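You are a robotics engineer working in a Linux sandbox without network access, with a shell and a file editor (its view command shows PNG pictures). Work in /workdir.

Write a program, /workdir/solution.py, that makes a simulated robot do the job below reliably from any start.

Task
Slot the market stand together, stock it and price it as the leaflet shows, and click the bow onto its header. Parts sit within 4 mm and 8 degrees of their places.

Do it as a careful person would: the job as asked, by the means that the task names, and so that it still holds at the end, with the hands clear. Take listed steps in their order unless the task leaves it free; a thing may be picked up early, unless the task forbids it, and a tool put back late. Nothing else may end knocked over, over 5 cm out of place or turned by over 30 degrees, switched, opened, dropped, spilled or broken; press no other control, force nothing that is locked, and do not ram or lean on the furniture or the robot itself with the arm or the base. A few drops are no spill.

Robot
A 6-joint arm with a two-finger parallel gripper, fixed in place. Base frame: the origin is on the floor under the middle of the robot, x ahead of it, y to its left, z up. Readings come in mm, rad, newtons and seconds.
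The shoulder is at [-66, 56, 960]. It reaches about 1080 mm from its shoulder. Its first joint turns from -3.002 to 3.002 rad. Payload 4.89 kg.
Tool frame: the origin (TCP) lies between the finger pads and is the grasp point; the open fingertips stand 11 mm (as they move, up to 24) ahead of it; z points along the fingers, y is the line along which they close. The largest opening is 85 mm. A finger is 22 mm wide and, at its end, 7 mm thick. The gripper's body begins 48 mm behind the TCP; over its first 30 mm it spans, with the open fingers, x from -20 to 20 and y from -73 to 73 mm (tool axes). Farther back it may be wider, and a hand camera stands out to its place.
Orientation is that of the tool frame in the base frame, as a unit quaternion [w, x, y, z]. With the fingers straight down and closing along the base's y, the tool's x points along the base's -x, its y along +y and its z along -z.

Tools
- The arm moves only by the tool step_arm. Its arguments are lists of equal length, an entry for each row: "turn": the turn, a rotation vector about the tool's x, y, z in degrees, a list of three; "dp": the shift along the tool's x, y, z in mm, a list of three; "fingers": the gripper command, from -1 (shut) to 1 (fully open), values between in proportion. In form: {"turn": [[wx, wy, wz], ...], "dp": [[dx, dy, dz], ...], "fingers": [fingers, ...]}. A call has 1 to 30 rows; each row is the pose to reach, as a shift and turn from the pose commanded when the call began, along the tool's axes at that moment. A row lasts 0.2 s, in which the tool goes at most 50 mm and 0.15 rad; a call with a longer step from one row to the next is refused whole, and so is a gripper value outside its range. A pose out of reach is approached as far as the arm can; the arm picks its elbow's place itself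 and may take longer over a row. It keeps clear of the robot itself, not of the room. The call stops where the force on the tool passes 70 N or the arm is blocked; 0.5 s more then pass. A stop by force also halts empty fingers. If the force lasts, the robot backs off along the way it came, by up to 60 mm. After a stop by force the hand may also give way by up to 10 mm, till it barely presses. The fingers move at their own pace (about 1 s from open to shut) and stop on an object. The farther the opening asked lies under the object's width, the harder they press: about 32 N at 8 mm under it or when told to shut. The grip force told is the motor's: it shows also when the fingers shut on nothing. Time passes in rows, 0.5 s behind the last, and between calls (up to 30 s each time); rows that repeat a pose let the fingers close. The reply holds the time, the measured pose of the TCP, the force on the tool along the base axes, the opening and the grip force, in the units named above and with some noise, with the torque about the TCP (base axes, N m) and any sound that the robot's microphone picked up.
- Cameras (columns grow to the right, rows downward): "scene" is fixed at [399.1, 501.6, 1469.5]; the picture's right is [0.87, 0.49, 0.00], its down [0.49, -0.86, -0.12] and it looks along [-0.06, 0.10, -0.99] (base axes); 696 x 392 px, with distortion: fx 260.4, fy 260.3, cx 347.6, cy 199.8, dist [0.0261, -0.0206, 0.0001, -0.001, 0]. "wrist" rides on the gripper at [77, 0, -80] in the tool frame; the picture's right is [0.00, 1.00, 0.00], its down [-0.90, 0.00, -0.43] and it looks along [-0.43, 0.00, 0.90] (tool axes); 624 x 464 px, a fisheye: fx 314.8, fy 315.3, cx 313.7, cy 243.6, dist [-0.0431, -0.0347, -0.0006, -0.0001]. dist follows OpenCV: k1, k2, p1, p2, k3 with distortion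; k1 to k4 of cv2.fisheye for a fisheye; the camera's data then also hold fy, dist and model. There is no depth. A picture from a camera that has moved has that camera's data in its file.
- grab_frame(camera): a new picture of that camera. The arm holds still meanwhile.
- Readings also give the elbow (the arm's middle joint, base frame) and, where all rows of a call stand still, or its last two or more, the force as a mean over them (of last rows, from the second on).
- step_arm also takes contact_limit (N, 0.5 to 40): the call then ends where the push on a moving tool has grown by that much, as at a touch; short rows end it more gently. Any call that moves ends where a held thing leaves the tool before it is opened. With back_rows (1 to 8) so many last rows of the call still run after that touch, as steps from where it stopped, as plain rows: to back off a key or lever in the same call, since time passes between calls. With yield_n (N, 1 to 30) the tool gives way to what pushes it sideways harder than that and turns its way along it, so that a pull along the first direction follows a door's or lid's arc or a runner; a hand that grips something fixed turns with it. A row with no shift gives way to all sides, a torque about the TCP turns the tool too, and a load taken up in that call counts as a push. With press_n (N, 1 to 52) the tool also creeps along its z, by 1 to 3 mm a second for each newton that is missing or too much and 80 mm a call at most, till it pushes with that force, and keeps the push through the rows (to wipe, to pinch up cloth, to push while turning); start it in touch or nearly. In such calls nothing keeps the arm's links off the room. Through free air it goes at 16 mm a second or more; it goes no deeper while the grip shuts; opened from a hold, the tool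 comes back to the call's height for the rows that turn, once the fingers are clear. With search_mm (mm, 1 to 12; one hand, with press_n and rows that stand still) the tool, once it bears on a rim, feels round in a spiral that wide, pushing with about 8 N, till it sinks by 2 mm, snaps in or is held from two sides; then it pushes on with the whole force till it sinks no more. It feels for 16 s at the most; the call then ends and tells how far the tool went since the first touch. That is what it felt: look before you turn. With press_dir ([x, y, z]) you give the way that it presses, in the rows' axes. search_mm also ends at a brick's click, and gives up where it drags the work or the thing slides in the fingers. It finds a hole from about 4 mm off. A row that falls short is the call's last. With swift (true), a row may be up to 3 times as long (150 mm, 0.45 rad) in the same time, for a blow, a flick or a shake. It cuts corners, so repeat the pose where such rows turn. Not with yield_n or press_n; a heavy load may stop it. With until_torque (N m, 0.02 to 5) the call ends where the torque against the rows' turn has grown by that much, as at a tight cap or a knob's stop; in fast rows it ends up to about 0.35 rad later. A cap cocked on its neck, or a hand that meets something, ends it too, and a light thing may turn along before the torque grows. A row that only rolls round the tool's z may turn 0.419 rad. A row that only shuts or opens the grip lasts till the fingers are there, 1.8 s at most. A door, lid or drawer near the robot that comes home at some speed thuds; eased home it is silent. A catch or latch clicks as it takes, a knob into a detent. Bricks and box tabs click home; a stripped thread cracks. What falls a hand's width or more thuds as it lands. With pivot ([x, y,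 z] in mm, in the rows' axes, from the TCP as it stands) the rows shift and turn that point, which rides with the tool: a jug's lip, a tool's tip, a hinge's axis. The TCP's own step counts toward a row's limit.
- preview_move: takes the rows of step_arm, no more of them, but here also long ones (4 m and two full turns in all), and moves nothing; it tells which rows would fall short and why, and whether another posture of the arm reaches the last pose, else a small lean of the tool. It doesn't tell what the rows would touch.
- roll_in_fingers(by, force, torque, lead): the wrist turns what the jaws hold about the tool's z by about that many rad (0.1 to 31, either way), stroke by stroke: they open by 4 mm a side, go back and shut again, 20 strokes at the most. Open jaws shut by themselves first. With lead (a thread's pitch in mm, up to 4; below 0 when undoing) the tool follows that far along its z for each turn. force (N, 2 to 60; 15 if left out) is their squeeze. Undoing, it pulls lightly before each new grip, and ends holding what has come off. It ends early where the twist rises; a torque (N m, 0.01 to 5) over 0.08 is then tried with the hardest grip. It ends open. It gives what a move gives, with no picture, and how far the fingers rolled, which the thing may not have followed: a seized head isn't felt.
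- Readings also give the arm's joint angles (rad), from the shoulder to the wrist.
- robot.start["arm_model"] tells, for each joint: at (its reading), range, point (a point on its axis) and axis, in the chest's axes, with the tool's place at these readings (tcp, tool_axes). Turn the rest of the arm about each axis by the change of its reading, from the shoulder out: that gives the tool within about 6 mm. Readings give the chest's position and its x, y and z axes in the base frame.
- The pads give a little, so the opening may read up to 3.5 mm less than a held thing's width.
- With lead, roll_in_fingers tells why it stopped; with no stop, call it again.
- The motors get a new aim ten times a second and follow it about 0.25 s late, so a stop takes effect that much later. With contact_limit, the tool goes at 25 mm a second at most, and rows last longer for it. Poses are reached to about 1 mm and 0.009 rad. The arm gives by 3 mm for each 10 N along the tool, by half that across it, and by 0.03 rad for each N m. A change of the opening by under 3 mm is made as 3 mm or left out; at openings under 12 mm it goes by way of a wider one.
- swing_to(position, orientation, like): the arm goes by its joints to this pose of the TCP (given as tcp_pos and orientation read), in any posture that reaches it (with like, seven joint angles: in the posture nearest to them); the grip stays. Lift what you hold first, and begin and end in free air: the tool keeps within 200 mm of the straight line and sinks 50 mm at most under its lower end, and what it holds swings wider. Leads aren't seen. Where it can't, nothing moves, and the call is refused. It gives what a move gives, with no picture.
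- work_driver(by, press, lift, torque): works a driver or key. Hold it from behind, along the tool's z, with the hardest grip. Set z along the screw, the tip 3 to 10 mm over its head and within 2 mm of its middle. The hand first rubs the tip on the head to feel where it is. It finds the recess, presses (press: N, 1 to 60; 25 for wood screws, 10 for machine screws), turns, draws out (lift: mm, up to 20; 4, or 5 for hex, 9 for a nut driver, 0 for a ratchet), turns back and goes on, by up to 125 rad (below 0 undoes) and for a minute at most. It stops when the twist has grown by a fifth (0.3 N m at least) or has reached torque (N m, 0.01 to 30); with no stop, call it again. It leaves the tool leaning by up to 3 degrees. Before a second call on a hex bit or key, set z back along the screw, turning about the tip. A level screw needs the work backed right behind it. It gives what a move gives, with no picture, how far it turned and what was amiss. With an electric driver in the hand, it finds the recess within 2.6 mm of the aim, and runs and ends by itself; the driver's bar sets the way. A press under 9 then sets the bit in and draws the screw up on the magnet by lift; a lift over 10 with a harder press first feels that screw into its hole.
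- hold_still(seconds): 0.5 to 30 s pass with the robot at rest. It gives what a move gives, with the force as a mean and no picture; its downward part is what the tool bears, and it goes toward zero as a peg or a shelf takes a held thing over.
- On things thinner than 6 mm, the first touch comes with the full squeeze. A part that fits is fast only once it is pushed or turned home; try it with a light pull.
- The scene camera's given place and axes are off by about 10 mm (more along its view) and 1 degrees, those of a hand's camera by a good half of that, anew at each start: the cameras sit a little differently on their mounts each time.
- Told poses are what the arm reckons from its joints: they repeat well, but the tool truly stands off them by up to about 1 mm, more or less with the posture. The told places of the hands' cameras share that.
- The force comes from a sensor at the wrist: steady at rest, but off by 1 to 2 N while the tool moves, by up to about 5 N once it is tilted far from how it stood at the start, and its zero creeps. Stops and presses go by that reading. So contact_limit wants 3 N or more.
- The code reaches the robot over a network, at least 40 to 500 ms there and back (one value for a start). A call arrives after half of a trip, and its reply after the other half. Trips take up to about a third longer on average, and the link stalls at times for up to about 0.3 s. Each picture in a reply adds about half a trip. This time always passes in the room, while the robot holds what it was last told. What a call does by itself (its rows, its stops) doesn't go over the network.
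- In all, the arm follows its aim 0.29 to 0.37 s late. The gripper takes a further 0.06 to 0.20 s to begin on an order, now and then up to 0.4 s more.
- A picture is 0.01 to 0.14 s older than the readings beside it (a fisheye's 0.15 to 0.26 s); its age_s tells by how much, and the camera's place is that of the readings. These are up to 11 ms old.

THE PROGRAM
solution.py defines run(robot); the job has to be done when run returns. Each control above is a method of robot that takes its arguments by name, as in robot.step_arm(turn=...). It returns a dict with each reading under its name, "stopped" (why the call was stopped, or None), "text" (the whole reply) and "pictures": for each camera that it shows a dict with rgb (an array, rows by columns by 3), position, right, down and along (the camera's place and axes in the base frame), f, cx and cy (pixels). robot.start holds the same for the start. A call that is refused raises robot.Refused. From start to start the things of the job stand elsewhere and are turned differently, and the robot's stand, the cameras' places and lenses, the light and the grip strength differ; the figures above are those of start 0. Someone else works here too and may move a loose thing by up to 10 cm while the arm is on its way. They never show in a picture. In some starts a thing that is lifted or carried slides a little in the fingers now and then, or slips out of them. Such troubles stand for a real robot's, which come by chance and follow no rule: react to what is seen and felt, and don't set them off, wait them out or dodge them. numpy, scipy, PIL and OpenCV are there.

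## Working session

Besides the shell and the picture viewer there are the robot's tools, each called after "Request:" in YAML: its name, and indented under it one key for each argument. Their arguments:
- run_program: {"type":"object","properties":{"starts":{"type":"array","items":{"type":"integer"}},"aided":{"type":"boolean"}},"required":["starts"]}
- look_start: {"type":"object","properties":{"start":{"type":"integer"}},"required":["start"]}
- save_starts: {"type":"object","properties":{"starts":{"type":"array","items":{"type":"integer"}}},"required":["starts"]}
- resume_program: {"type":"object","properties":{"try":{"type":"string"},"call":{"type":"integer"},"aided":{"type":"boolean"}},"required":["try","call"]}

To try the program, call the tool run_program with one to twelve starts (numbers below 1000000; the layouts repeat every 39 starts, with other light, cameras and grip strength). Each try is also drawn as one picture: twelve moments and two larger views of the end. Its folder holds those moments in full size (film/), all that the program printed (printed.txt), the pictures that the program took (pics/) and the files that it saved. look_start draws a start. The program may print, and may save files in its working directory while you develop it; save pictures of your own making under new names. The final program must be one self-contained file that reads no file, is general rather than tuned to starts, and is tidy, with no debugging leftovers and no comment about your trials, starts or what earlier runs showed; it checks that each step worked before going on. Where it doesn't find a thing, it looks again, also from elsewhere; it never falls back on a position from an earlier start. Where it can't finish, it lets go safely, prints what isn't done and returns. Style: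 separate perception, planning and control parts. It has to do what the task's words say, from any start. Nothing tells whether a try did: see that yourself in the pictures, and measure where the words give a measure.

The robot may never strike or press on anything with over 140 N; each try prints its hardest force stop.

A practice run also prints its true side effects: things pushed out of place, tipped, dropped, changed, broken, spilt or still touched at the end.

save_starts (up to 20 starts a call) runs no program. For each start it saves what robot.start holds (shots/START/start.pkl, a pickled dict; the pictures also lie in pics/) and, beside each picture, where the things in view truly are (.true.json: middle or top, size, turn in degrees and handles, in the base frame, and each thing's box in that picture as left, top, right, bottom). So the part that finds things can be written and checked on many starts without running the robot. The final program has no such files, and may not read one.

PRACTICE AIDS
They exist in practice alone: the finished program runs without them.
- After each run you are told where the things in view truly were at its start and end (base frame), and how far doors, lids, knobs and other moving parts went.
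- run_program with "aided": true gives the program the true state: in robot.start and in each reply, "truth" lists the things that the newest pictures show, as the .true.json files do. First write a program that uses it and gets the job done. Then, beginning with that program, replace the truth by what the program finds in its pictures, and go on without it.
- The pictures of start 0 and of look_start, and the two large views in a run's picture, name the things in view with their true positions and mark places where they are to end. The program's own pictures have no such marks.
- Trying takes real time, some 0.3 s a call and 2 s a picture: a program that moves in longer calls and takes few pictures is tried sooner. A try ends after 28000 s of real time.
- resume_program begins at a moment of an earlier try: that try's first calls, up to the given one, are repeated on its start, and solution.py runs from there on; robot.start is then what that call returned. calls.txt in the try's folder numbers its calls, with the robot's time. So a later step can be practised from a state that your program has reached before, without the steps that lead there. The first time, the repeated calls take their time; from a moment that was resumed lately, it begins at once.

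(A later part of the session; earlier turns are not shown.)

View /workdir/runs/062_start200111/film.png

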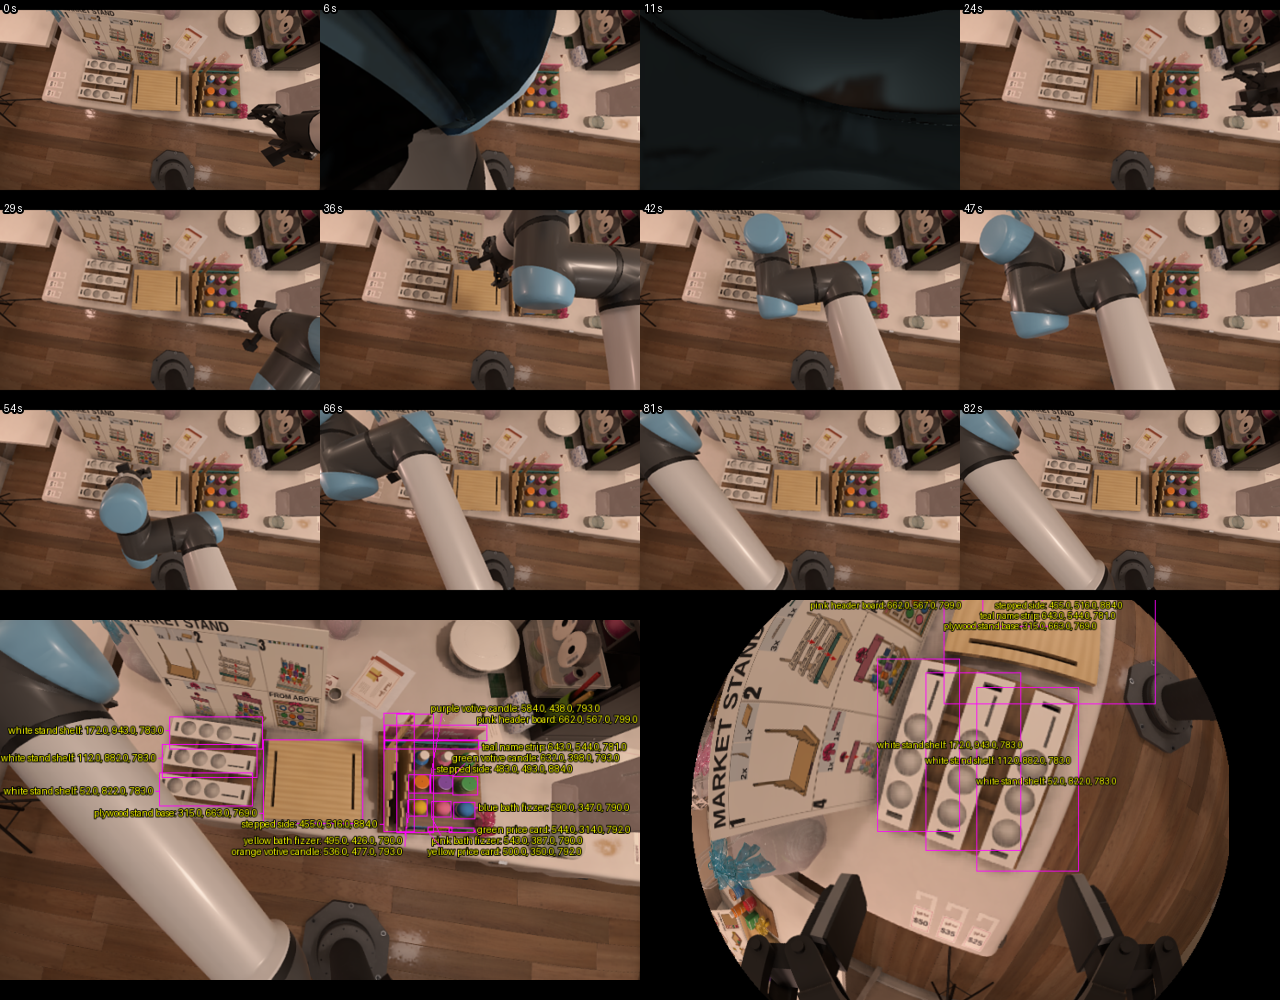

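```bash
cd /workdir && cat src/p4.py
```

```text
# ======================================================================================
# Planning
# ======================================================================================

SHOULDER = np.array([60.0, 0.0, 960.0])     # where the arm's first two axes meet
UPPER_ARM, FOREARM, WRIST_OFFSET, WRIST_LINK, HAND, LINK_RADIUS = 425.0, 392.0, 134.0, 100.0, 242.1, 52
CAMERA_IN_TOOL = pose_of(np.column_stack([Y, unit([-0.903, 0, -0.43]), unit([-0.43, 0, 0.903])]), (77, 0, -80))
HAND_BODY = np.array([box(-20, 20, -38, 38, -80, -48), drum(38, -160, -78), box(-57, 0, -20, 20, -120, -80),
                      box(0, 100, -22, 22, -112, -76)])
FINGERS_DOWN = pose_of(np.column_stack([-Y, -X, -Z]), 0)


def dot(a, b):
    return (a * b).sum(-1, keepdims=True)


def posture(poses):
    """For tool poses: the reach to spare (below zero if there is none), and points along the arm's links."""
    along, wrist = poses[..., :3, 2], poses[..., :3, 3] - HAND * poses[..., :3, 2] - SHOULDER
    bearing = np.arctan2(wrist[..., 1:2], wrist[..., :1]) - np.arcsin(
        np.minimum(WRIST_OFFSET / np.linalg.norm(wrist[..., :2], axis=-1, keepdims=True), 1))
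    out = np.cos(bearing) * X + np.sin(bearing) * Y
    left = np.cross(Z, out)
    link = unit(np.cross(along, left))
    knuckle = wrist - WRIST_LINK * link
    end = knuckle - WRIST_OFFSET * left
    span = np.linalg.norm(end, axis=-1, keepdims=True)
    rise = np.arccos(np.clip((UPPER_ARM ** 2 + span ** 2 - FOREARM ** 2) / (2 * UPPER_ARM * span), -1, 1))
    elbow = UPPER_ARM * (unit(end) * np.cos(rise) + np.cross(unit(end), left) * np.sin(rise))
    roll = np.arctan2(dot(np.cross(-link, poses[..., :3, 0]), along), dot(-link, poses[..., :3, 0]))
    spare = np.minimum(UPPER_ARM + FOREARM - span, 2 * (165 - np.degrees(np.abs(roll))))
    spare = np.min([spare, span - 300, dot(elbow, out) + 130, 400 * (0.9 - np.abs(dot(along, left)))], 0)
    joints = [wrist + 80 * along, wrist - 20 * along, wrist, knuckle - 30 * link, end - 20 * left, elbow]
    points = [a + share * (b - a) for a, b in zip(joints, joints[1:]) for share in (0, 0.17, 0.33, 0.5, 0.67, 0.83)]
    return spare[..., 0], np.stack(points, -2) + SHOULDER


@functools.lru_cache(None)
def hand_points(opening, width, spacing=14):
    """Points on the hand at this opening, with the fingertips as far out as they come on this width."""
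    fingers = finger_boxes(opening)
    fingers[:2, 5] = tip_depth(width)
    groups = (fingers[:4], 6), (fingers[4:], spacing), (HAND_BODY, 14)
    return np.vstack([surface_points(solid, step) for solids, step in groups for solid in solids])


class Terrain:
    """How high things stand over the table, on a grid of millimetres round the stand's base.

    Nothing is known of the table beyond the kit, so the ground is taken to rise there.
    """

    def __init__(self, base, tray, things):
        self.into = shift(900, 500, 0) @ inv(at_height(base.pose, 0))
        heights = np.full((1100, 1800), TABLE, np.float32)
        _, self.front, _ = apply(self.into @ base.pose, base.shape.low)
        right, back, _ = apply(self.into @ tray.pose, tray.shape.skin).max(0).astype(int)
        heights[:, right + 105:] = heights[back + 60:] = TABLE + 140
        heights[:, right + 175:] = heights[back + 160:] = TABLE + 330
        hulls = [apply(self.into @ t.pose, hull) for t in things if t.pose is not None for hull in t.shape.hulls]
        kit = np.full_like(heights, TABLE)
        for hull in sorted(hulls, key=lambda points: points[:, 2].max()):
            cv2.fillConvexPoly(kit, cv2.convexHull((16 * hull[:, :2]).astype(np.int32)), hull[:, 2].max(), shift=4)
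        self.grown = {0: np.maximum(heights, kit)}

    def height(self, points, margin=0):
        if margin not in self.grown:
            self.grown[margin] = cv2.dilate(self.grown[0], np.ones((2 * margin + 1,) * 2))
        cells = (points @ self.into[:2, :3].T + self.into[:2, 3] + 0.5).astype(int)
        return self.grown[margin][cells[..., 1].clip(0, 1099), cells[..., 0].clip(0, 1799)]

    def ground(self, centre, reach):
        """Points round a centre on which things may rest."""
        points = plane_grid(shift(centre), int(reach / 2), 4.0).reshape(-1, 3)
        points[:, 2] = self.height(points)
        return points[(points[:, 2] < TABLE + 135) & (self.inward(points) > -70)]

    def inward(self, points):
        """How far points are behind the front of the base, which is near the table's edge."""
        return points @ self.into[1, :3] + self.into[1, 3] - self.front

    def lift(self, poses, points, margin):
        """How far each pose must rise for its points to pass over everything, margin mm to all sides."""
        points = apply_all(poses, points)
        return (self.height(points, margin) + margin - points[..., 2]).max(-1)

    def arm_lift(self, poses):
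        links = posture(poses)[1]
        return (self.height(links, LINK_RADIUS) + LINK_RADIUS - links[..., 2]).max(-1)

    def fall(self, points):
        """How far a thing would fall from these points; near the table's front edge it may reach the floor."""
        return points[..., 2] - self.height(points) + 300 * np.clip((40 - self.inward(points)) / 80, 0, 1)


def raised(poses, height):
    poses = np.array(poses)
    poses[..., 2, 3] += height
    return poses


def facing(spot):
    """An upright frame at this spot whose y points away from the robot."""
    return shift(spot) @ turn(Z, math.degrees(math.atan2(spot[1], spot[0])) - 90)


def viewpoint(terrain, spot, span, heading, slant, swing=0):
    """A free tool pose from which the wrist camera sees the spot, clear of the fingers, or None.

    The camera keeps as near as it can to this distance and this slant from the robot's side.
    It is swung out to the right, and rolled by heading.
    """
    changes = sorted(itertools.product(range(-30, 50, 5), (1, 0.85, 1.2, 0.7, 1.5), (1, 0.6)),
                     key=lambda change: abs(change[0]) + 60 * abs(change[1] - 1) + 50 * (1 - change[2]))
    for more, scale, share in changes:
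        pose = (facing(spot) @ turn(X, slant + more) @ turn(Y, share * swing) @ turn(Z, heading + 180)
                @ shift(0, 0, scale * span) @ turn(X, 170) @ inv(CAMERA_IN_TOOL))
        if posture(pose)[0] > 15 and (terrain is None or (
                terrain.arm_lift(pose) < -10 and terrain.lift(pose, hand_points(85, 0), 15) < 0)):
            return pose
    return None


def attitude(pose):
    """The tool's swing from pointing down, and its roll from having the camera towards the robot."""
    local = inv(facing(pose[:3, 3])) @ pose
    swing = unit(np.cross(-Z, local[:3, 2])) * (180 - lean_of(local))
    return np.r_[swing[:2], yaw_of(inv(turn(swing, 1) @ FINGERS_DOWN) @ local)]


def attitude_poses(spots, attitudes):
    bearings = np.degrees(np.arctan2(spots[:, 1], spots[:, 0])) - 90
    none = np.zeros((len(spots), 3))
    return (twist(np.c_[spots, np.outer(bearings, Z)]) @ twist(np.c_[none, attitudes * (1, 1, 0)])
            @ FINGERS_DOWN @ twist(np.c_[none, attitudes * Z]))


def route(start, goal, terrain, opening, load=None, sag=0):
    """Tool poses from start to goal, or None.

    A load (points in the tool frame) is kept low over the table, but so high that it may sag by so much.
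    """
    between_tips = np.linspace(-Y, Y, 7) * opening / 2 + tip_depth(opening) * Z
    points = np.vstack([hand_points(int(opening), int(opening)), between_tips])
    margin, step = (12, 26) if load is None else (5, 12)
    ends, turns = np.array([start[:3, 3], goal[:3, 3]]), np.array([attitude(start), attitude(goal)])
    outward, floor = unit(ends.mean(0) * (1, 1, 0)), ends[:, 2].min()
    timings = [(0, 1), (0, 0), (1, 1)] if np.abs(turns[1] - turns[0]).max() > 25 else []
    best, least = None, math.inf
    for share, out in itertools.product((0.5, 0, 1), (0, -50, 50, -110, -220)):
        for before, after in [(share, share)] + timings:
            via = ends[0] + share * (ends[1] - ends[0]) + out * outward
            marks = np.c_[[ends[0], via, via, ends[1]], turns[0] + np.outer((0, before, after, 1), turns[1] - turns[0])]
            steps = [np.linspace(a, b, 2 + int(np.linalg.norm((b - a) * (1, 1, 0, 3.3, 3.3, 3.3)) / step))[1:]
                     for a, b in zip(marks, marks[1:]) if np.abs(a - b).max() > 1e-6]
            path = np.vstack([marks[:1]] + steps + [marks[-1:]])
            if step * len(path) > least:
                continue
            poses = raised(attitude_poses(path[:, :3], path[:, 3:]), floor - path[:, 2])
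            lift = np.maximum(terrain.lift(poses, points, margin) + 3, 0)
            if load is not None:
                lift = np.maximum(lift, terrain.lift(poses, load, margin) + 3 + sag)
            lift += np.maximum(1.3 * terrain.arm_lift(raised(poses, lift)), 0)
            lift[[0, -1]] = np.maximum(lift[[0, -1]], ends[:, 2] - floor)
            apart = np.abs(np.subtract.outer(*[np.arange(len(lift))] * 2))
            lift = (lift - (apart - 1).clip(0) * 18).max(1)
            lift = np.minimum(np.maximum.accumulate(lift), np.maximum.accumulate(lift[::-1])[::-1])
            poses = np.concatenate([[start], raised(poses, lift), [goal]])
            cost = step + np.abs(np.diff(poses[:, 2, 3]))
            if load is not None:
                middles = apply_all(poses[1:], load.mean(0, keepdims=True))[:, 0]
                cost *= 1 + terrain.fall(middles).clip(0) / 70
            if cost.sum() < least and posture(poses[1:-1])[0].min() > min(3, posture(poses[[0, -1]])[0].min() - 2):
                best, least = poses[1:], cost.sum()
    return best


Pinch = collections.namedtuple("Pinch", "axis width bites")     # bites: pad spots on the part, each with a cost
Handling = collections.namedtuple("Handling", "pinches leans entry home push give", defaults=[0])
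Plan = collections.namedtuple("Plan", "cost grip lean opening width goal")


def round_pinches(heights):
    return [Pinch(apply(turn(Z, yaw), X), 40, [((0, 0, z), cost) for z, cost in heights]) for yaw in range(0, 180, 10)]


def plate_pinch(width, heights, places):
    return [Pinch(Y, width, [((x, 0, z), cost + off) for z, cost in heights for x, off in places])]


# For each shape: how the fingers can take it; how far it can lean to suit the hand (degrees);
# how deep it goes into its place; below which height it is past all ledges; how hard it is pushed home (N);
# and how far the fingers may squeeze it, if it is soft.
HANDLING = {
    SIDE: Handling([Pinch(X, 6, [((0, -2.7, 73), 0), ((0, -2.7, 79), 1), ((0, -12, 68), 0.5)])],
                   0, 11, 4, 18),
    STRIP: Handling(plate_pinch(6, [(23, 0), (25, 0.5), (27, 1.5), (28, 2.5)],
                                [(x, (x / 25) ** 2) for x in range(-27, 28, 9)]), 6, 19, 3.5, 15),
    HEADER: Handling(plate_pinch(6, [(45, 0), (52, 1)], [(x, (x / 45) ** 2) for x in range(-60, 61, 20)]),
                     6, 37, 7, 15),
    SHELF: Handling(plate_pinch(56, [(10, 0), (13, 1.5), (16, 4)], [(x, (x / 35) ** 2) for x in range(-60, 61, 20)]),
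                    9, 12, 5, 15),
    CARD: Handling(plate_pinch(2, [(42, 0)], [(0, 0), (-8, 0.5), (8, 0.5)]), 0, 10, 4.5, 6),
    FIZZER: Handling(round_pinches([(22, 0), (26, 1)]), 0, 10, 5, 6),
    CANDLE: Handling(round_pinches([(33, 0), (25, 0.5), (39, 0.7)]), 0, 10, 5, 6),
    LOTION: Handling(round_pinches([(36, 0), (28, 0.5), (41, 0.7)]), 0, 10, 5, 6),
    TRAY: Handling([Pinch(Y, 12, [((HOLDER_X[1], HOLDER_Y, 20), 0)])], 0, 0, 0, 0),
    BOW: Handling([Pinch(X, 78, [((0, 0, 38), 0), ((0, 0, 29), 2), ((0, 0, 45), 2)])], 0, 12, 6, 20, give=14)}


@functools.lru_cache(None)
def grips(shape):
    """All tool poses in a shape's frame that pinch it with the hand's body clear of it; their widths and costs."""
    found, depths = [], [(9, 0)] + [(4, 3)] * bool(shape.walls or shape is BOW)
    for axis, width, bites in HANDLING[shape].pinches:
        width -= HANDLING[shape].give
        down = -Z if abs(axis[2]) < 0.5 else Y
        for (bite, cost), sign, (depth, shallow) in itertools.product(bites, (1, -1), depths):
            for tilt in range(-180, 180, 15 if shape.walls else 5):
                grip = (shift(bite) @ turn(axis, tilt) @ shift(down * (depth - tip_depth(width)))
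                        @ pose_of(np.column_stack([np.cross(sign * axis, down), sign * axis, down]), 0))
                if not inside(apply(inv(grip), shape.skin[::3]), HAND_BODY, 5).any():
                    found.append((grip, width, cost + shallow))
    return [np.array(column) for column in zip(*found)]


def crowding(terrain, poses, opening, width):
    """A cost for how close the hand comes to other things."""
    points = hand_points(int(round(opening)), width, 5)
    touch = max(terrain.lift(poses, points, 0), terrain.lift(poses, points[points[:, 2] > -10], 1))
    return ((touch > 0) * (12 + touch) + 1.5 * (terrain.lift(poses, points[points[:, 2] < 5], 3) > 0)
            + 0.7 * (terrain.lift(poses, points[points[:, 2] < 5], 6) > 0))


def leaning(lean):
    """How a board stands once the fingers have leant it over in its rack."""
    return shift(0, 0, 12) @ turn(X, lean) @ shift(0, 0, -12)


def way_out(tool):
    """The direction, as steep as can be, in which open fingers leave a part without brushing it."""
    closing, slope = tool[:3, 1], tool[2, 1]
    return unit(Z - slope * closing - slope ** 4 * tool[:3, 2])


def release_opening(width):
    return min(max(width + 7, 14), 85)


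def plan_move(part, pose, goals, terrain, tried=(), along=(0, 0, 0)):
    """The best way to take a part from a pose and put it at one of the goals (pose, cost), or None.

    Tool poses like those that have been tried in vain are avoided, and so are those whose y is against along.
    """
    handling, (poses, widths, costs) = HANDLING[part.shape], grips(part.shape)
    leans = np.arange(-handling.leans, handling.leans + 1, 3) if lean_of(pose) < 20 else np.zeros(1)
    picks = np.array([pose @ leaning(lean) for lean in leans])[:, None] @ poses
    puts = np.array([goal for goal, _ in goals])[:, None] @ poses

    def awkward(tools):
        tilt = np.degrees(np.arccos(np.clip(-tools[..., 2, 2], -1, 1)))
        away = dot(tools[..., :3, 0], unit(tools[..., :3, 3] * (1, 1, 0)))[..., 0]
        return ((tilt / 45) ** 2 + ((tilt - 62).clip(0) / 8) ** 2 + 1000 * (tilt > 100)
                + 6 * tools[..., 2, 1] ** 2 + 0.3 * (1 + away) ** 2)

    again = sum(3 * (np.abs((picks - tool)[..., :3, :] * (50, 50, 50, 1)).max((-1, -2)) < 7) for tool in tried)
    again = again + 1000 * (picks[..., :3, 1] @ along < 0)
    guess = ((awkward(picks) + costs + again + np.abs(leans)[:, None] / 4)[:, None]
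             + awkward(puts) + np.array([cost for _, cost in goals])[:, None])
    best, order = None, np.argsort(guess, axis=None)[:6000]
    for some in np.array_split(order, 1 + len(order) // 150):
        lean, goal, grip = np.unravel_index(some, guess.shape)
        pick, put, cost = picks[lean, grip], puts[goal, grip], guess[lean, goal, grip]
        if cost[0] > (best.cost if best else 60):
            break
        spare = posture(np.array([pick, raised(pick, 45), put, raised(put, handling.entry + 10)]))[0].min(0)
        cost = cost + np.clip((20 - spare) / 8, 0, None)
        for k in np.flatnonzero((spare > 4) & (terrain.arm_lift(pick) < 0) & (terrain.arm_lift(put) < 0)):
            width = widths[grip[k]]
            if cost[k] > (best.cost if best else 60):
                continue
            cost[k] += crowding(terrain, put[k], release_opening(width + handling.give), width)
            sway = abs(math.sin(math.radians(leans[lean[k]]))) * max(part.shape.high[2] - 12, 10)
            for slack, tight in ((7, 0), (4.5, 0.5), (3, 1.2), (1.5, 3)):
                opening = min(max(width + handling.give + 2 * (slack + sway), 12), 85)
                total = cost[k] + tight + crowding(terrain, pick[k], opening, width)
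                if total < (best.cost if best else 60):
                    best = Plan(total, poses[grip[k]], leans[lean[k]], opening, width, goals[goal[k]][0])
    return best


def plan_pulls(board, place, terrain, stand_pulls):
    """How far to pull the stand and the tray towards the table's front, so that the arm can set a board."""
    trials = []
    for stand, tray in sorted(itertools.product(stand_pulls, (0, 25, 50, 80)), key=lambda pair: pair[0] + 2 * pair[1]):
        trouble = (stand + 2 * tray) / 10
        if not trials or trouble < min(trials)[0]:
            plan = plan_move(board, board.pose @ shift(0, -tray, 0), [(place.pose @ shift(0, -stand, 0), 0)], terrain)
            trials.append((trouble + (plan.cost if plan else 100), stand, tray))
    note('pulls', board.name, [(round(float(c), 1), s, t) for c, s, t in trials])  #DEV
    return min(trials)[1:]


def plan_regrip(part, goals, scene, terrain, tried):
    """A move to a free spot on or beside the tray, from where a part gets to its goals, if it has any; or None."""
    spots = apply(scene.tray.pose, [(x, y, 8 * (x < 150))
                                    for x in (*range(-60, 121, 10), 195) for y in range(-100, 91, 10)])
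    room = sum(terrain.height(spots, margin) < spots[:, 2] + 2 for margin in (25, 32, 40, 50, 60))
    stops = []
    for spot in scattered(spots[room == room.max()], 3) if room.max() else ():
        for rest in rests(part.shape, 45):
            pose = shift(spot) @ turn(Z, yaw_of(scene.tray.pose)) @ rest
            onward = plan_move(part, pose, goals or [(pose, 0)], terrain)
            spins = range(0, 360, 30) if part.shape.walls else (0,)
            stops += [(pose @ turn(Z, spin), onward.cost + 3) for spin in spins if onward]
    return plan_move(part, part.pose, stops, terrain, tried) if stops else None


def fingertips(frame, opening):
    """The tool pose that has the fingertips at a frame's origin, pointing down its z and closing along its y."""
    return frame @ turn(Y, 180) @ shift(0, 0, -tip_depth(opening))


def brink(tray, along):
    """A frame on the table under the tray's right edge, whose y points in over the tray."""
    return tray.pose @ shift(TRAY.high[0], along, 0) @ turn(Z, 90)


def astride(edge, out, height, opening, tilt=12):
    """A tool pose with one fingertip so far outside an edge, and the other raised over the tray by the tilt."""
    return fingertips(edge @ shift(0, -out, height) @ turn(X, tilt) @ shift(0, opening / 2, 0), opening)


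def lying_frame(card):
    """A level frame at the middle of a lying card, whose y points to the card's top."""
    return shift(card.middle) @ turn(Z, math.degrees(math.atan2(-card.pose[0, 2], card.pose[1, 2])))


def plan_brink(tray, terrain):
    """How far along the tray's right edge the hand has room to tip a card up, or None."""
    for along in (10, -15, 35, -40, 60):
        pose = astride(brink(tray, along), 1, 16, 48)
        if posture(pose)[0] > 10 and terrain.arm_lift(pose) < 0 and terrain.lift(pose, hand_points(48, 48), 5) < 0:
            return along
    return None


def plan_drag(start, goal, terrain):
    """The tool poses in which the fingertips press on a lying card and take it from one lying frame to another.

    A card only turns with the fingers while it slides, so it is turned on a detour; and it lags a little.
    """
    frames = [start, goal]
    if distance(start, goal) > 25 or angle(start, goal) > 2.5:
        far = apply(goal, (0, 40 + angle(start, goal) / 3, 0))
        frames[1:1] = pose_of(blend(start, goal, 0.6)[:3, :3], far), goal @ shift(0, 15, 0)
    frames[-1] = shift(1.2 * unit((goal - frames[-2])[:3, 3])) @ goal
    ways = [fingertips(np.array(frames) @ shift(0, 2, 1) @ turn(Z, spin), 22) for spin in range(0, 360, 90)]
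    return min(ways, key=lambda way: max(abs(attitude(pose)[2]) for pose in way)
               + 40 * max(terrain.lift(way[0], hand_points(22, 22), 0), 0))


def plan_straighten(upright, terrain):
    """A tool pose round the top of a card that stands in this pose, and the opening to close to.

    Under the header the hand has to lean forwards; then it can't pinch, and only hems the card's edge in.
    """
    for tilt, depth, opening in ((0, 15, 0), (15, 6, 4), (22, 6, 4.5)):
        for swing, spin in itertools.product((0, 15, 30, -15), (0, 180)):
            frame = upright @ shift(0, 0, CARD.high[2]) @ turn(X, tilt) @ turn(Y, swing) @ shift(0, 0, -depth)
            pose = fingertips(frame @ turn(Z, spin), opening)
            if (posture(np.array([pose, raised(pose, 30)]))[0].min() > 4 and terrain.arm_lift(pose) < 0
                    and terrain.lift(pose, hand_points(30, 0, 5), 2) < 0):
                return pose, opening
    return None, None


def goals_in(place):
    """The ways in which a part may sit in its place, each with a cost; labels should face the front."""
    yaws = range(0, 360, 30) if place.shape.walls else (0, 180) if place.shape is BOW else (0,)
    return [(place.pose @ turn(Z, yaw), 4 * (yaw > 0 and place.shape in (CANDLE, LOTION))) for yaw in yaws]
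```

```bash
cd /workdir && sed -n 1,345p src/p3.py
```

```text
# ======================================================================================
# Perception
# ======================================================================================


COLOURS = {"yellow": (0.42, 1.3, 0.17, 0.7), "orange": (0.66, 1.5, -0.17, 0.13),    # ranges of warmth and tint
           "pink": (0.1, 1.0, -1.1, -0.16), "purple": (-0.5, 0.22, -0.8, -0.22),
           "blue": (-1.1, -0.14, -0.18, 0.09), "green": (-0.2, 0.44, 0.18, 0.9), "teal": (-0.7, 0.02, 0.1, 0.4)}


def likeness(rgb, colour):
    """How well white-balanced pixels match a colour, from 0 to 1.

    Shade and light bounced off the wood change a pixel's warmth but hardly its green or magenta tint.
    Where the red is near its limit, a pixel is warmer than it reads.
    """
    level = np.abs(rgb).mean(-1)
    warmth = np.maximum(rgb @ (0.883, -0.035, -0.848) / (level + 25), (rgb[..., 0] - 165) / 250)
    tint = rgb @ (-0.469, 1.0, -0.531) / (level + 6)
    cold, warm, magenta, green = COLOURS[colour]
    inside = np.minimum(np.minimum(warmth - cold, warm - warmth), np.minimum(tint - magenta, green - tint))
    return np.clip(inside / 0.12 + 0.5, 0, 1)


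class Thing:
    """Something with a shape, and where it was last seen (None if nowhere); it is astray once it has left there."""

    def __init__(self, name, shape, colour=None, pose=None):
        self.name, self.shape, self.colour, self.pose, self.astray = name, shape, colour, pose, False

    @property
    def middle(self):
        return apply(self.pose, self.shape.middle)

    @property
    def play(self):
        return np.array(PLAY[self.shape] if lean_of(self.pose) < 4 else LYING_PLAY, float)

    @property
    def pivot(self):
        """An upright frame at the thing's middle."""
        return shift(self.middle) @ turn(Z, yaw_of(self.pose))


def tip_depth(opening):
    """How far the fingertips stand ahead of the TCP."""
    return math.sqrt(57.1 ** 2 - (opening / 2 - 5.2) ** 2) - 32.7


def finger_boxes(opening):
    """The two fingers in the tool frame: pad, rib, and the chains of boxes that stand for their links."""
    tip, half = tip_depth(opening), opening / 2
    one = [box(-11, 11, half, half + 7.5, tip - 38, tip), box(-7, 7, half, half + 14, tip - 40, tip - 6)]
    for wide, start, end in ((19.5, (half + 7.5, tip - 44.5), (12.7, -77)),
                             (14, (half + 7.5, tip - 44.5), (half + 25.5, tip - 51)),
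                             (14, (half + 25.5, tip - 51), (56 + 0.25 * min(half, 28), -64 - 0.55 * half))):
        one += [box(-wide, wide, y - 6.5, y + 6.5, z - 6.5, z + 8.5)
                for y, z in np.linspace(start, end, 2 + int(math.dist(start, end) / 10))]
    return np.array([[b[0], min(side * b[1], side * b[4]), b[2], b[3], max(side * b[1], side * b[4]), b[5], 0]
                     for b in one for side in (1, -1)])


class Camera:
    """What has been learnt about the wrist camera: its mounting error and its colour cast."""

    def __init__(self):
        self.mount, self.white = np.eye(4), np.ones(3, np.float32)


class Picture:
    def __init__(self, data, camera, hand, opening):
        self.camera, self.hand = camera, hand
        self.fingers = np.vstack([finger_boxes(opening), box(-20, 20, -40, 40, -90, -48)]) + box(-2, 2, -2, 2, -2, 2)
        u, _, v = np.linalg.svd(np.column_stack([data["right"], data["down"], data["along"]]))
        self.told = pose_of(u @ v, data["position"])
        self.focal, self.centre = np.array([data["f"], data["fy"]]), np.array([data["cx"], data["cy"]])
        self.lens = np.r_[data["dist"][3::-1], 1]
        self.image = cv2.GaussianBlur(data["rgb"].astype(np.float32), (0, 0), 0.6)

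    @property
    def pose(self):
        return self.told @ self.camera.mount

    def pixels(self, local):
        """Where points given in the camera's frame show in the picture."""
        out = np.maximum(np.hypot(local[..., 0], local[..., 1]), 1e-9)
        off_axis = np.minimum(np.arctan2(out, local[..., 2]), 1.3)
        scale = off_axis * np.polyval(self.lens, off_axis ** 2) / out
        return local[..., :2] * scale[..., None] * self.focal + self.centre

    def project(self, points):
        return self.pixels(apply(inv(self.pose), points))

    def framed(self, pixels):
        return (((pixels > 4) & (pixels < np.array(self.image.shape[1::-1]) - 5)).all(-1)
                & (np.linalg.norm(pixels - self.centre, axis=-1) < 0.93 * self.focal[0]))

    def colours(self, pixels):
        pixels = np.asarray(pixels, np.float32)
        return cv2.remap(self.image, pixels[..., 0], pixels[..., 1], cv2.INTER_CUBIC, borderMode=cv2.BORDER_REPLICATE)

    def shows(self, points, things):
        """Which points are in the picture and hidden by neither the hand nor one of the things."""
        seen, eye = self.framed(self.project(points)), self.pose[:3, 3]
        screens = [(t.pose, t.shape.solids) for t in things if t.pose is not None]
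        for pose, solids in screens + [(self.hand, self.fingers)]:
            into = inv(pose)
            seen[seen] = ~blocked(apply(into, eye), apply(into, points[seen]), solids)
        return seen


class Edges:
    """The colour edges that a picture has near a thing's outline, and how they tie to its pose."""

    PEAKS = 4

    def __init__(self, picture, thing, things, reach, pivot):
        to_camera = inv(picture.pose) @ thing.pose
        samples = thing.shape.outline(inv(to_camera)[:3, 3])
        samples = samples[picture.shows(apply(thing.pose, samples[:, :3]), things)]
        local = apply(to_camera, samples[:, :3])
        pixels = picture.pixels(local)
        slope = np.stack([(picture.pixels(local + 0.01 * axis) - pixels) / 0.01 for axis in (X, Y, Z)], -1)
        tangent = np.einsum("nij,nj->ni", slope, samples[:, 3:6] @ to_camera[:3, :3].T)
        tangent = unit(tangent)
        normal = tangent[:, ::-1] * (1, -1)
        by_camera = np.einsum("ni,nij->nj", normal, slope)
        to_pivot = inv(pivot) @ picture.pose
        by_pivot = by_camera @ to_pivot[:3, :3].T
        self.by_pose = np.hstack([by_pivot, np.radians(np.cross(apply(to_pivot, local), by_pivot))])
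        self.by_mount = -np.hstack([by_camera, np.radians(np.cross(local, by_camera))])
        self.samples, self.pixels, self.normal = samples, pixels, normal
        self.offsets = self.weights = np.zeros((len(samples), self.PEAKS))
        if len(samples):
            darker = np.sign((by_camera @ to_camera[:3, :3] * samples[:, 6:]).sum(1))
            self.measure(picture, pixels, tangent, normal, darker, thing, reach)

    def measure(self, picture, pixels, tangent, normal, darker, thing, reach):
        steps = np.arange(-2 * int(reach) - 6, 2 * int(reach) + 7) / 2
        scan = pixels[:, None] + steps[:, None] * normal[:, None]
        profile = sum(picture.colours(scan + side * tangent[:, None]) for side in (-1, 0, 1)) / 3
        light = (np.abs(profile) / 255) ** 2.2
        strength = np.linalg.norm(light[:, 2:] - light[:, :-2], axis=2)
        before, at, after = strength[:, 1:-3], strength[:, 2:-2], strength[:, 3:-1]
        change = (profile[:, 4:-2] - profile[:, 2:-4]) / (profile[:, 3:-3].mean(2, keepdims=True) + 30)
        contrast = (change ** 2).sum(2)
        weight = contrast / (contrast + 0.045 ** 2) * (at > before) * (at >= after)
        weight *= change.sum(2) * darker[:, None] <= 0
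        if thing.colour:
            own = likeness(profile / picture.camera.white, thing.colour)
            own[self.samples[:, 2] > thing.shape.cap + 1] = 1
            weight *= 0.3 + 0.7 * np.maximum(own[:, :-6], own[:, 6:])
        place = steps[3:-3] + 0.25 * (after - before) / np.maximum(2 * at - before - after, 1e-9)
        best = np.argsort(-weight / (1 + (steps[3:-3] / reach) ** 2), 1)[:, :self.PEAKS]
        self.offsets = np.clip(np.take_along_axis(place, best, 1), -2 * reach, 2 * reach)
        self.weights = np.take_along_axis(weight, best, 1)


def agree(slopes, offsets, weights, pull, guesses, widths):
    """Robust least squares from several guesses at once: the best step and each sample's support.

    The unknowns are scaled so that their prior has unit spread; pull is where that prior lies.
    """
    steps, slopes = np.asarray(guesses, np.float32), slopes.astype(np.float32)
    offsets, weights = offsets.astype(np.float32), weights.astype(np.float32)
    squares = (slopes[:, :, None] * slopes[:, None]).reshape(len(slopes), -1)
    size = slopes.shape[1]
    for width in widths:
        misses = offsets - (steps @ slopes.T)[..., None]
        support = weights * np.exp(-0.5 * (misses / width) ** 2)
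        pick = support.argmax(2)[..., None]
        miss, support = (np.take_along_axis(a, pick, 2)[..., 0] for a in (misses, support))
        score = support.sum(1) - 0.5 * ((steps - pull) ** 2).sum(1)
        trust = support / max(width, 0.9) ** 2
        stiffness = (trust @ squares).reshape(-1, size, size) + np.eye(size)
        force = (trust * miss) @ slopes + pull - steps
        steps = steps + np.linalg.solve(stiffness, force[..., None])[..., 0].astype(np.float32)
    return steps[score.argmax()].astype(float), support[score.argmax()]


def fit(group, pictures, things, spread, pivot=None):
    """Moves a rigid group of things onto the edges in the pictures; returns the share of its outline found.

    spread holds the expected error of the pose: three shifts and three turns about the pivot.
    The edges of one picture err together, so they count as only a few samples against that.
    """
    pivot = group[0].pivot if pivot is None else pivot
    spread, pull, support = np.array(spread, float), np.zeros(6), np.zeros(1)
    random, shape = np.random.default_rng(0), group[0].shape
    nearest = min(np.linalg.norm(group[0].middle - picture.pose[:3, 3]) for picture in pictures)
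    stray = max(spread[:3].max(), math.radians(spread[3:].max()) * (shape.high - shape.middle).max())
    reach = np.clip(2.5 * stray * pictures[0].focal[0] / nearest, 4, 24)
    for count, scale, far, worth, widths in ((60, 1.2, reach, 50, (3, 2, 1.5, 1, 1)),
                                             (20, 0.6, reach, 40, (2, 1.5, 1, 1)), (0, 0, 3, 12, (1, 0.7, 0.7, 0.7))):
        edges = [Edges(picture, thing, things, far, pivot) for picture in pictures for thing in group]
        slopes, offsets, weights = (np.vstack([getattr(e, key) for e in edges])
                                    for key in ("by_pose", "offsets", "weights"))
        if len(slopes) < 12:
            return 0.0
        guesses = np.vstack([np.zeros(6), scale * random.standard_normal((count, 6)) * (spread > 0)])
        share = min(1, worth * len(pictures) / len(slopes))
        step, support = agree(slopes * spread, offsets, share * weights, pull, guesses, widths)
        for thing in group:
            thing.pose = pivot @ twist(step * spread) @ inv(pivot) @ thing.pose
        pivot, pull = pivot @ twist(step * spread), pull - step
    return float(support.mean() / share)


def calibrate(camera, pictures, marks, things):
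    """Finds the camera's mounting error together with the poses of flat things seen in all pictures."""
    spread = np.r_[[6, 6, 9, 0.7, 0.7, 0.7], np.tile([4, 4, 0, 0, 0, 1], len(marks))]
    random = np.random.default_rng(0)
    for count, reach, widths in ((60, 20, (8, 5, 4, 3, 2, 1.5)), (20, 10, (4, 3, 2, 1.5)), (0, 4, (1.5, 1, 0.7)),
                                 (0, 3, (0.7, 0.7, 0.7))):
        slopes, offsets, weights = [], [], []
        for picture, (k, mark) in itertools.product(pictures, enumerate(marks, 1)):
            edges = Edges(picture, mark, things, reach, mark.pose)
            rows = np.zeros((len(edges.offsets), len(spread)))
            rows[:, :6], rows[:, 6 * k:6 * k + 6] = edges.by_mount, edges.by_pose
            slopes.append(rows * spread)
            offsets.append(edges.offsets)
            weights.append(edges.weights)
        guesses = np.vstack([0 * spread, reach / 20 * random.standard_normal((count, len(spread)))])
        step, support = agree(np.vstack(slopes), np.vstack(offsets), np.vstack(weights), 0, guesses, widths)
        step = (step * spread).reshape(-1, 6)
        camera.mount = camera.mount @ twist(step[0])
        for mark, own in zip(marks, step[1:]):
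            mark.pose = mark.pose @ twist(own)
    return float(support.mean())


def balance_white(camera, pictures, shelves, things):
    """Takes the camera's colour cast from the white shelves, where they are not overexposed."""
    spots = np.vstack([apply(shelf.pose, [(x, y, 14.5) for x in (-101, -52, 0, 52, 101) for y in (-21, 21)])
                       for shelf in shelves])
    seen = np.vstack([picture.colours(picture.project(spots)[None])[0][picture.shows(spots, things)]
                      for picture in pictures])
    white = np.median(seen[seen.max(1) <= max(235, np.percentile(seen.max(1), 10))], 0)
    camera.white = white / white.mean()


def plane_grid(frame, cells, cell):
    """The points of a square grid in the frame's level plane."""
    ticks = (np.arange(cells) - cells // 2) * cell
    return apply(frame, np.stack(np.meshgrid(ticks, ticks, [0]), -1)[:, :, 0])


def in_view(picture, grid, things):
    coarse = grid[2::4, 2::4]
    seen = picture.shows(coarse.reshape(-1, 3), things).reshape(coarse.shape[:2])
    return cv2.resize(cv2.erode(seen.astype(np.float32), np.ones((2, 2))), grid.shape[1::-1])


def edge_field(image):
    """Each pixel's edge as a complex number: its strength, up to 1, and twice the direction across it."""
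    image = np.log(image.clip(0) + 20)
    doubled = ((np.gradient(image, axis=1) + 1j * np.gradient(image, axis=0)) ** 2).sum(2)
    return doubled / (np.abs(doubled) + 0.01)


def find_outline(shape, pictures, frame, yaws, count, things=()):
    """The best places, apart from each other, for a flat shape whose top lies in the frame's plane."""
    cells, cell = 512, 3.0
    grid, field, views = plane_grid(frame, cells, cell), 0, 0.5
    for picture in pictures:
        seen = in_view(picture, grid, things)
        field, views = field + seen * edge_field(picture.colours(picture.project(grid))), views + seen
    spectrum = np.fft.fft2(ndimage.gaussian_filter(field / views, 0.8))
    top = np.median(shape.edges[:, 2])
    edges = shape.edges[(np.abs(shape.edges[:, 5]) < 0.1) & (np.abs(shape.edges[:, 2] - top) < 7)]
    scores = []
    for yaw in yaws:
        spots, tangents = apply(turn(Z, yaw), edges[:, :3]), apply(turn(Z, yaw), edges[:, 3:6])
        template = np.zeros((cells, cells), complex)
        np.add.at(template, tuple(np.round(spots[:, 1::-1] / cell).astype(int).T), -(tangents @ (1, 1j, 0)) ** 2)
        scores.append(np.fft.ifft2(spectrum * np.fft.fft2(template).conj()).real.astype(np.float32) / len(edges))
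    scores, turns, found = np.max(scores, 0), np.argmax(scores, 0), []
    for _ in range(count):
        best = np.unravel_index(scores.argmax(), scores.shape)
        pose = pose_of(frame[:3, :3], grid[best] - top * Z) @ turn(Z, yaws[turns[best]])
        found.append((scores[best], pose))
        scores[(np.abs(apply(inv(pose), grid)[..., :2]) < 0.85 * (shape.high - shape.low)[:2]).all(2)] = -1
    return found


def coverage(thing, pictures, things):
    """How much of the thing, where it should show, has its colour; None if it shows too little."""
    spots, others = apply(thing.pose, thing.shape.spots[thing.shape.coloured]), [t for t in things if t is not thing]
    seen = np.concatenate([likeness(picture.colours(picture.project(spots)[None])[0] / picture.camera.white,
                                    thing.colour)[picture.shows(spots, others)] for picture in pictures])
    return float(seen.mean()) if len(seen) > len(spots) / 3 else None


def price_upright(pose, pictures):
    """Turns a lying card in its plane till its price, which is printed above its middle, is the right way up."""
    spots = np.array([(x, 0, z) for x in range(-16, 17, 2) for z in range(4, 45, 2)])
    poses = [pose @ shift(CARD.middle) @ turn(Y, spin) @ shift(-CARD.middle) for spin in range(0, 360, 90)]
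    return max(poses, key=lambda trial: sum(picture.colours(picture.project(apply(trial, spots))[None])[0].mean(1)
                                            @ np.sign(CARD.middle[2] - spots[:, 2]) for picture in pictures))


def silhouette(picture, pose, hulls):
    cover = np.zeros(picture.image.shape[:2], np.uint8)
    for hull in hulls:
        cv2.fillConvexPoly(cover, cv2.convexHull(picture.project(apply(pose, hull)).round().astype(np.int32)), 1)
    return cover > 0


def evidence(picture, colour, things, searching):
    """A map of where the picture speaks for (above zero) or against a thing of this colour.

    In a search, the colour doesn't count where the leaflet or a thing of the same colour may account for it.
    """
    votes = likeness(picture.image / picture.camera.white, colour) - 0.3
    screens = [(t.pose, t.shape.hulls, t.colour == colour or t.shape is LEAFLET) for t in things
               if t.pose is not None and t.shape not in (BASE, TRAY)]
    for pose, hulls, alike in screens + [(picture.hand, [surface_points(b, 20) for b in picture.fingers], False)]:
        cover = silhouette(picture, pose, hulls)
        votes[cover] = -0.1 if alike and searching else votes[cover].clip(0)
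    votes[~picture.framed(np.indices(votes.shape[::-1]).T)] = 0
    return cv2.GaussianBlur(votes.astype(np.float32), (0, 0), 1)


def rests(shape, step=12):
    """The ways in which a shape may stand or lie on a level surface, with its middle over the origin."""
    tips = (0,) if shape is SHELF else (0, 90) if shape.walls else (-90, 90)
    poses = [turn(Z, yaw) @ turn(Y if shape is SIDE else X, tip) @ shift(-shape.middle)
             for tip in tips for yaw in range(0, 1 if shape.walls and not tip else 360, step)]
    return np.array([shift(0, 0, -apply(pose, shape.skin)[:, 2].min()) @ pose for pose in poses])


def lookup(pictures, maps, points):
    """The sum of what the pictures' maps hold at these points."""
    pixels = [picture.project(points).round().astype(int) for picture in pictures]
    return sum(image[at[..., 1].clip(0, len(image) - 1), at[..., 0].clip(0, len(image.T) - 1)]
               for image, at in zip(maps, pixels))


def distinct(shape, poses, scores, count, gap):
    """The best poses that differ from each other."""
    scores, chosen = scores.copy(), []
    for _ in range(count):
        chosen.append(poses[scores.argmax()])
        scores[np.abs(apply_all(poses - chosen[-1], shape.spots[:8])).max((1, 2)) < gap] = -np.inf
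    return np.array(chosen)
```

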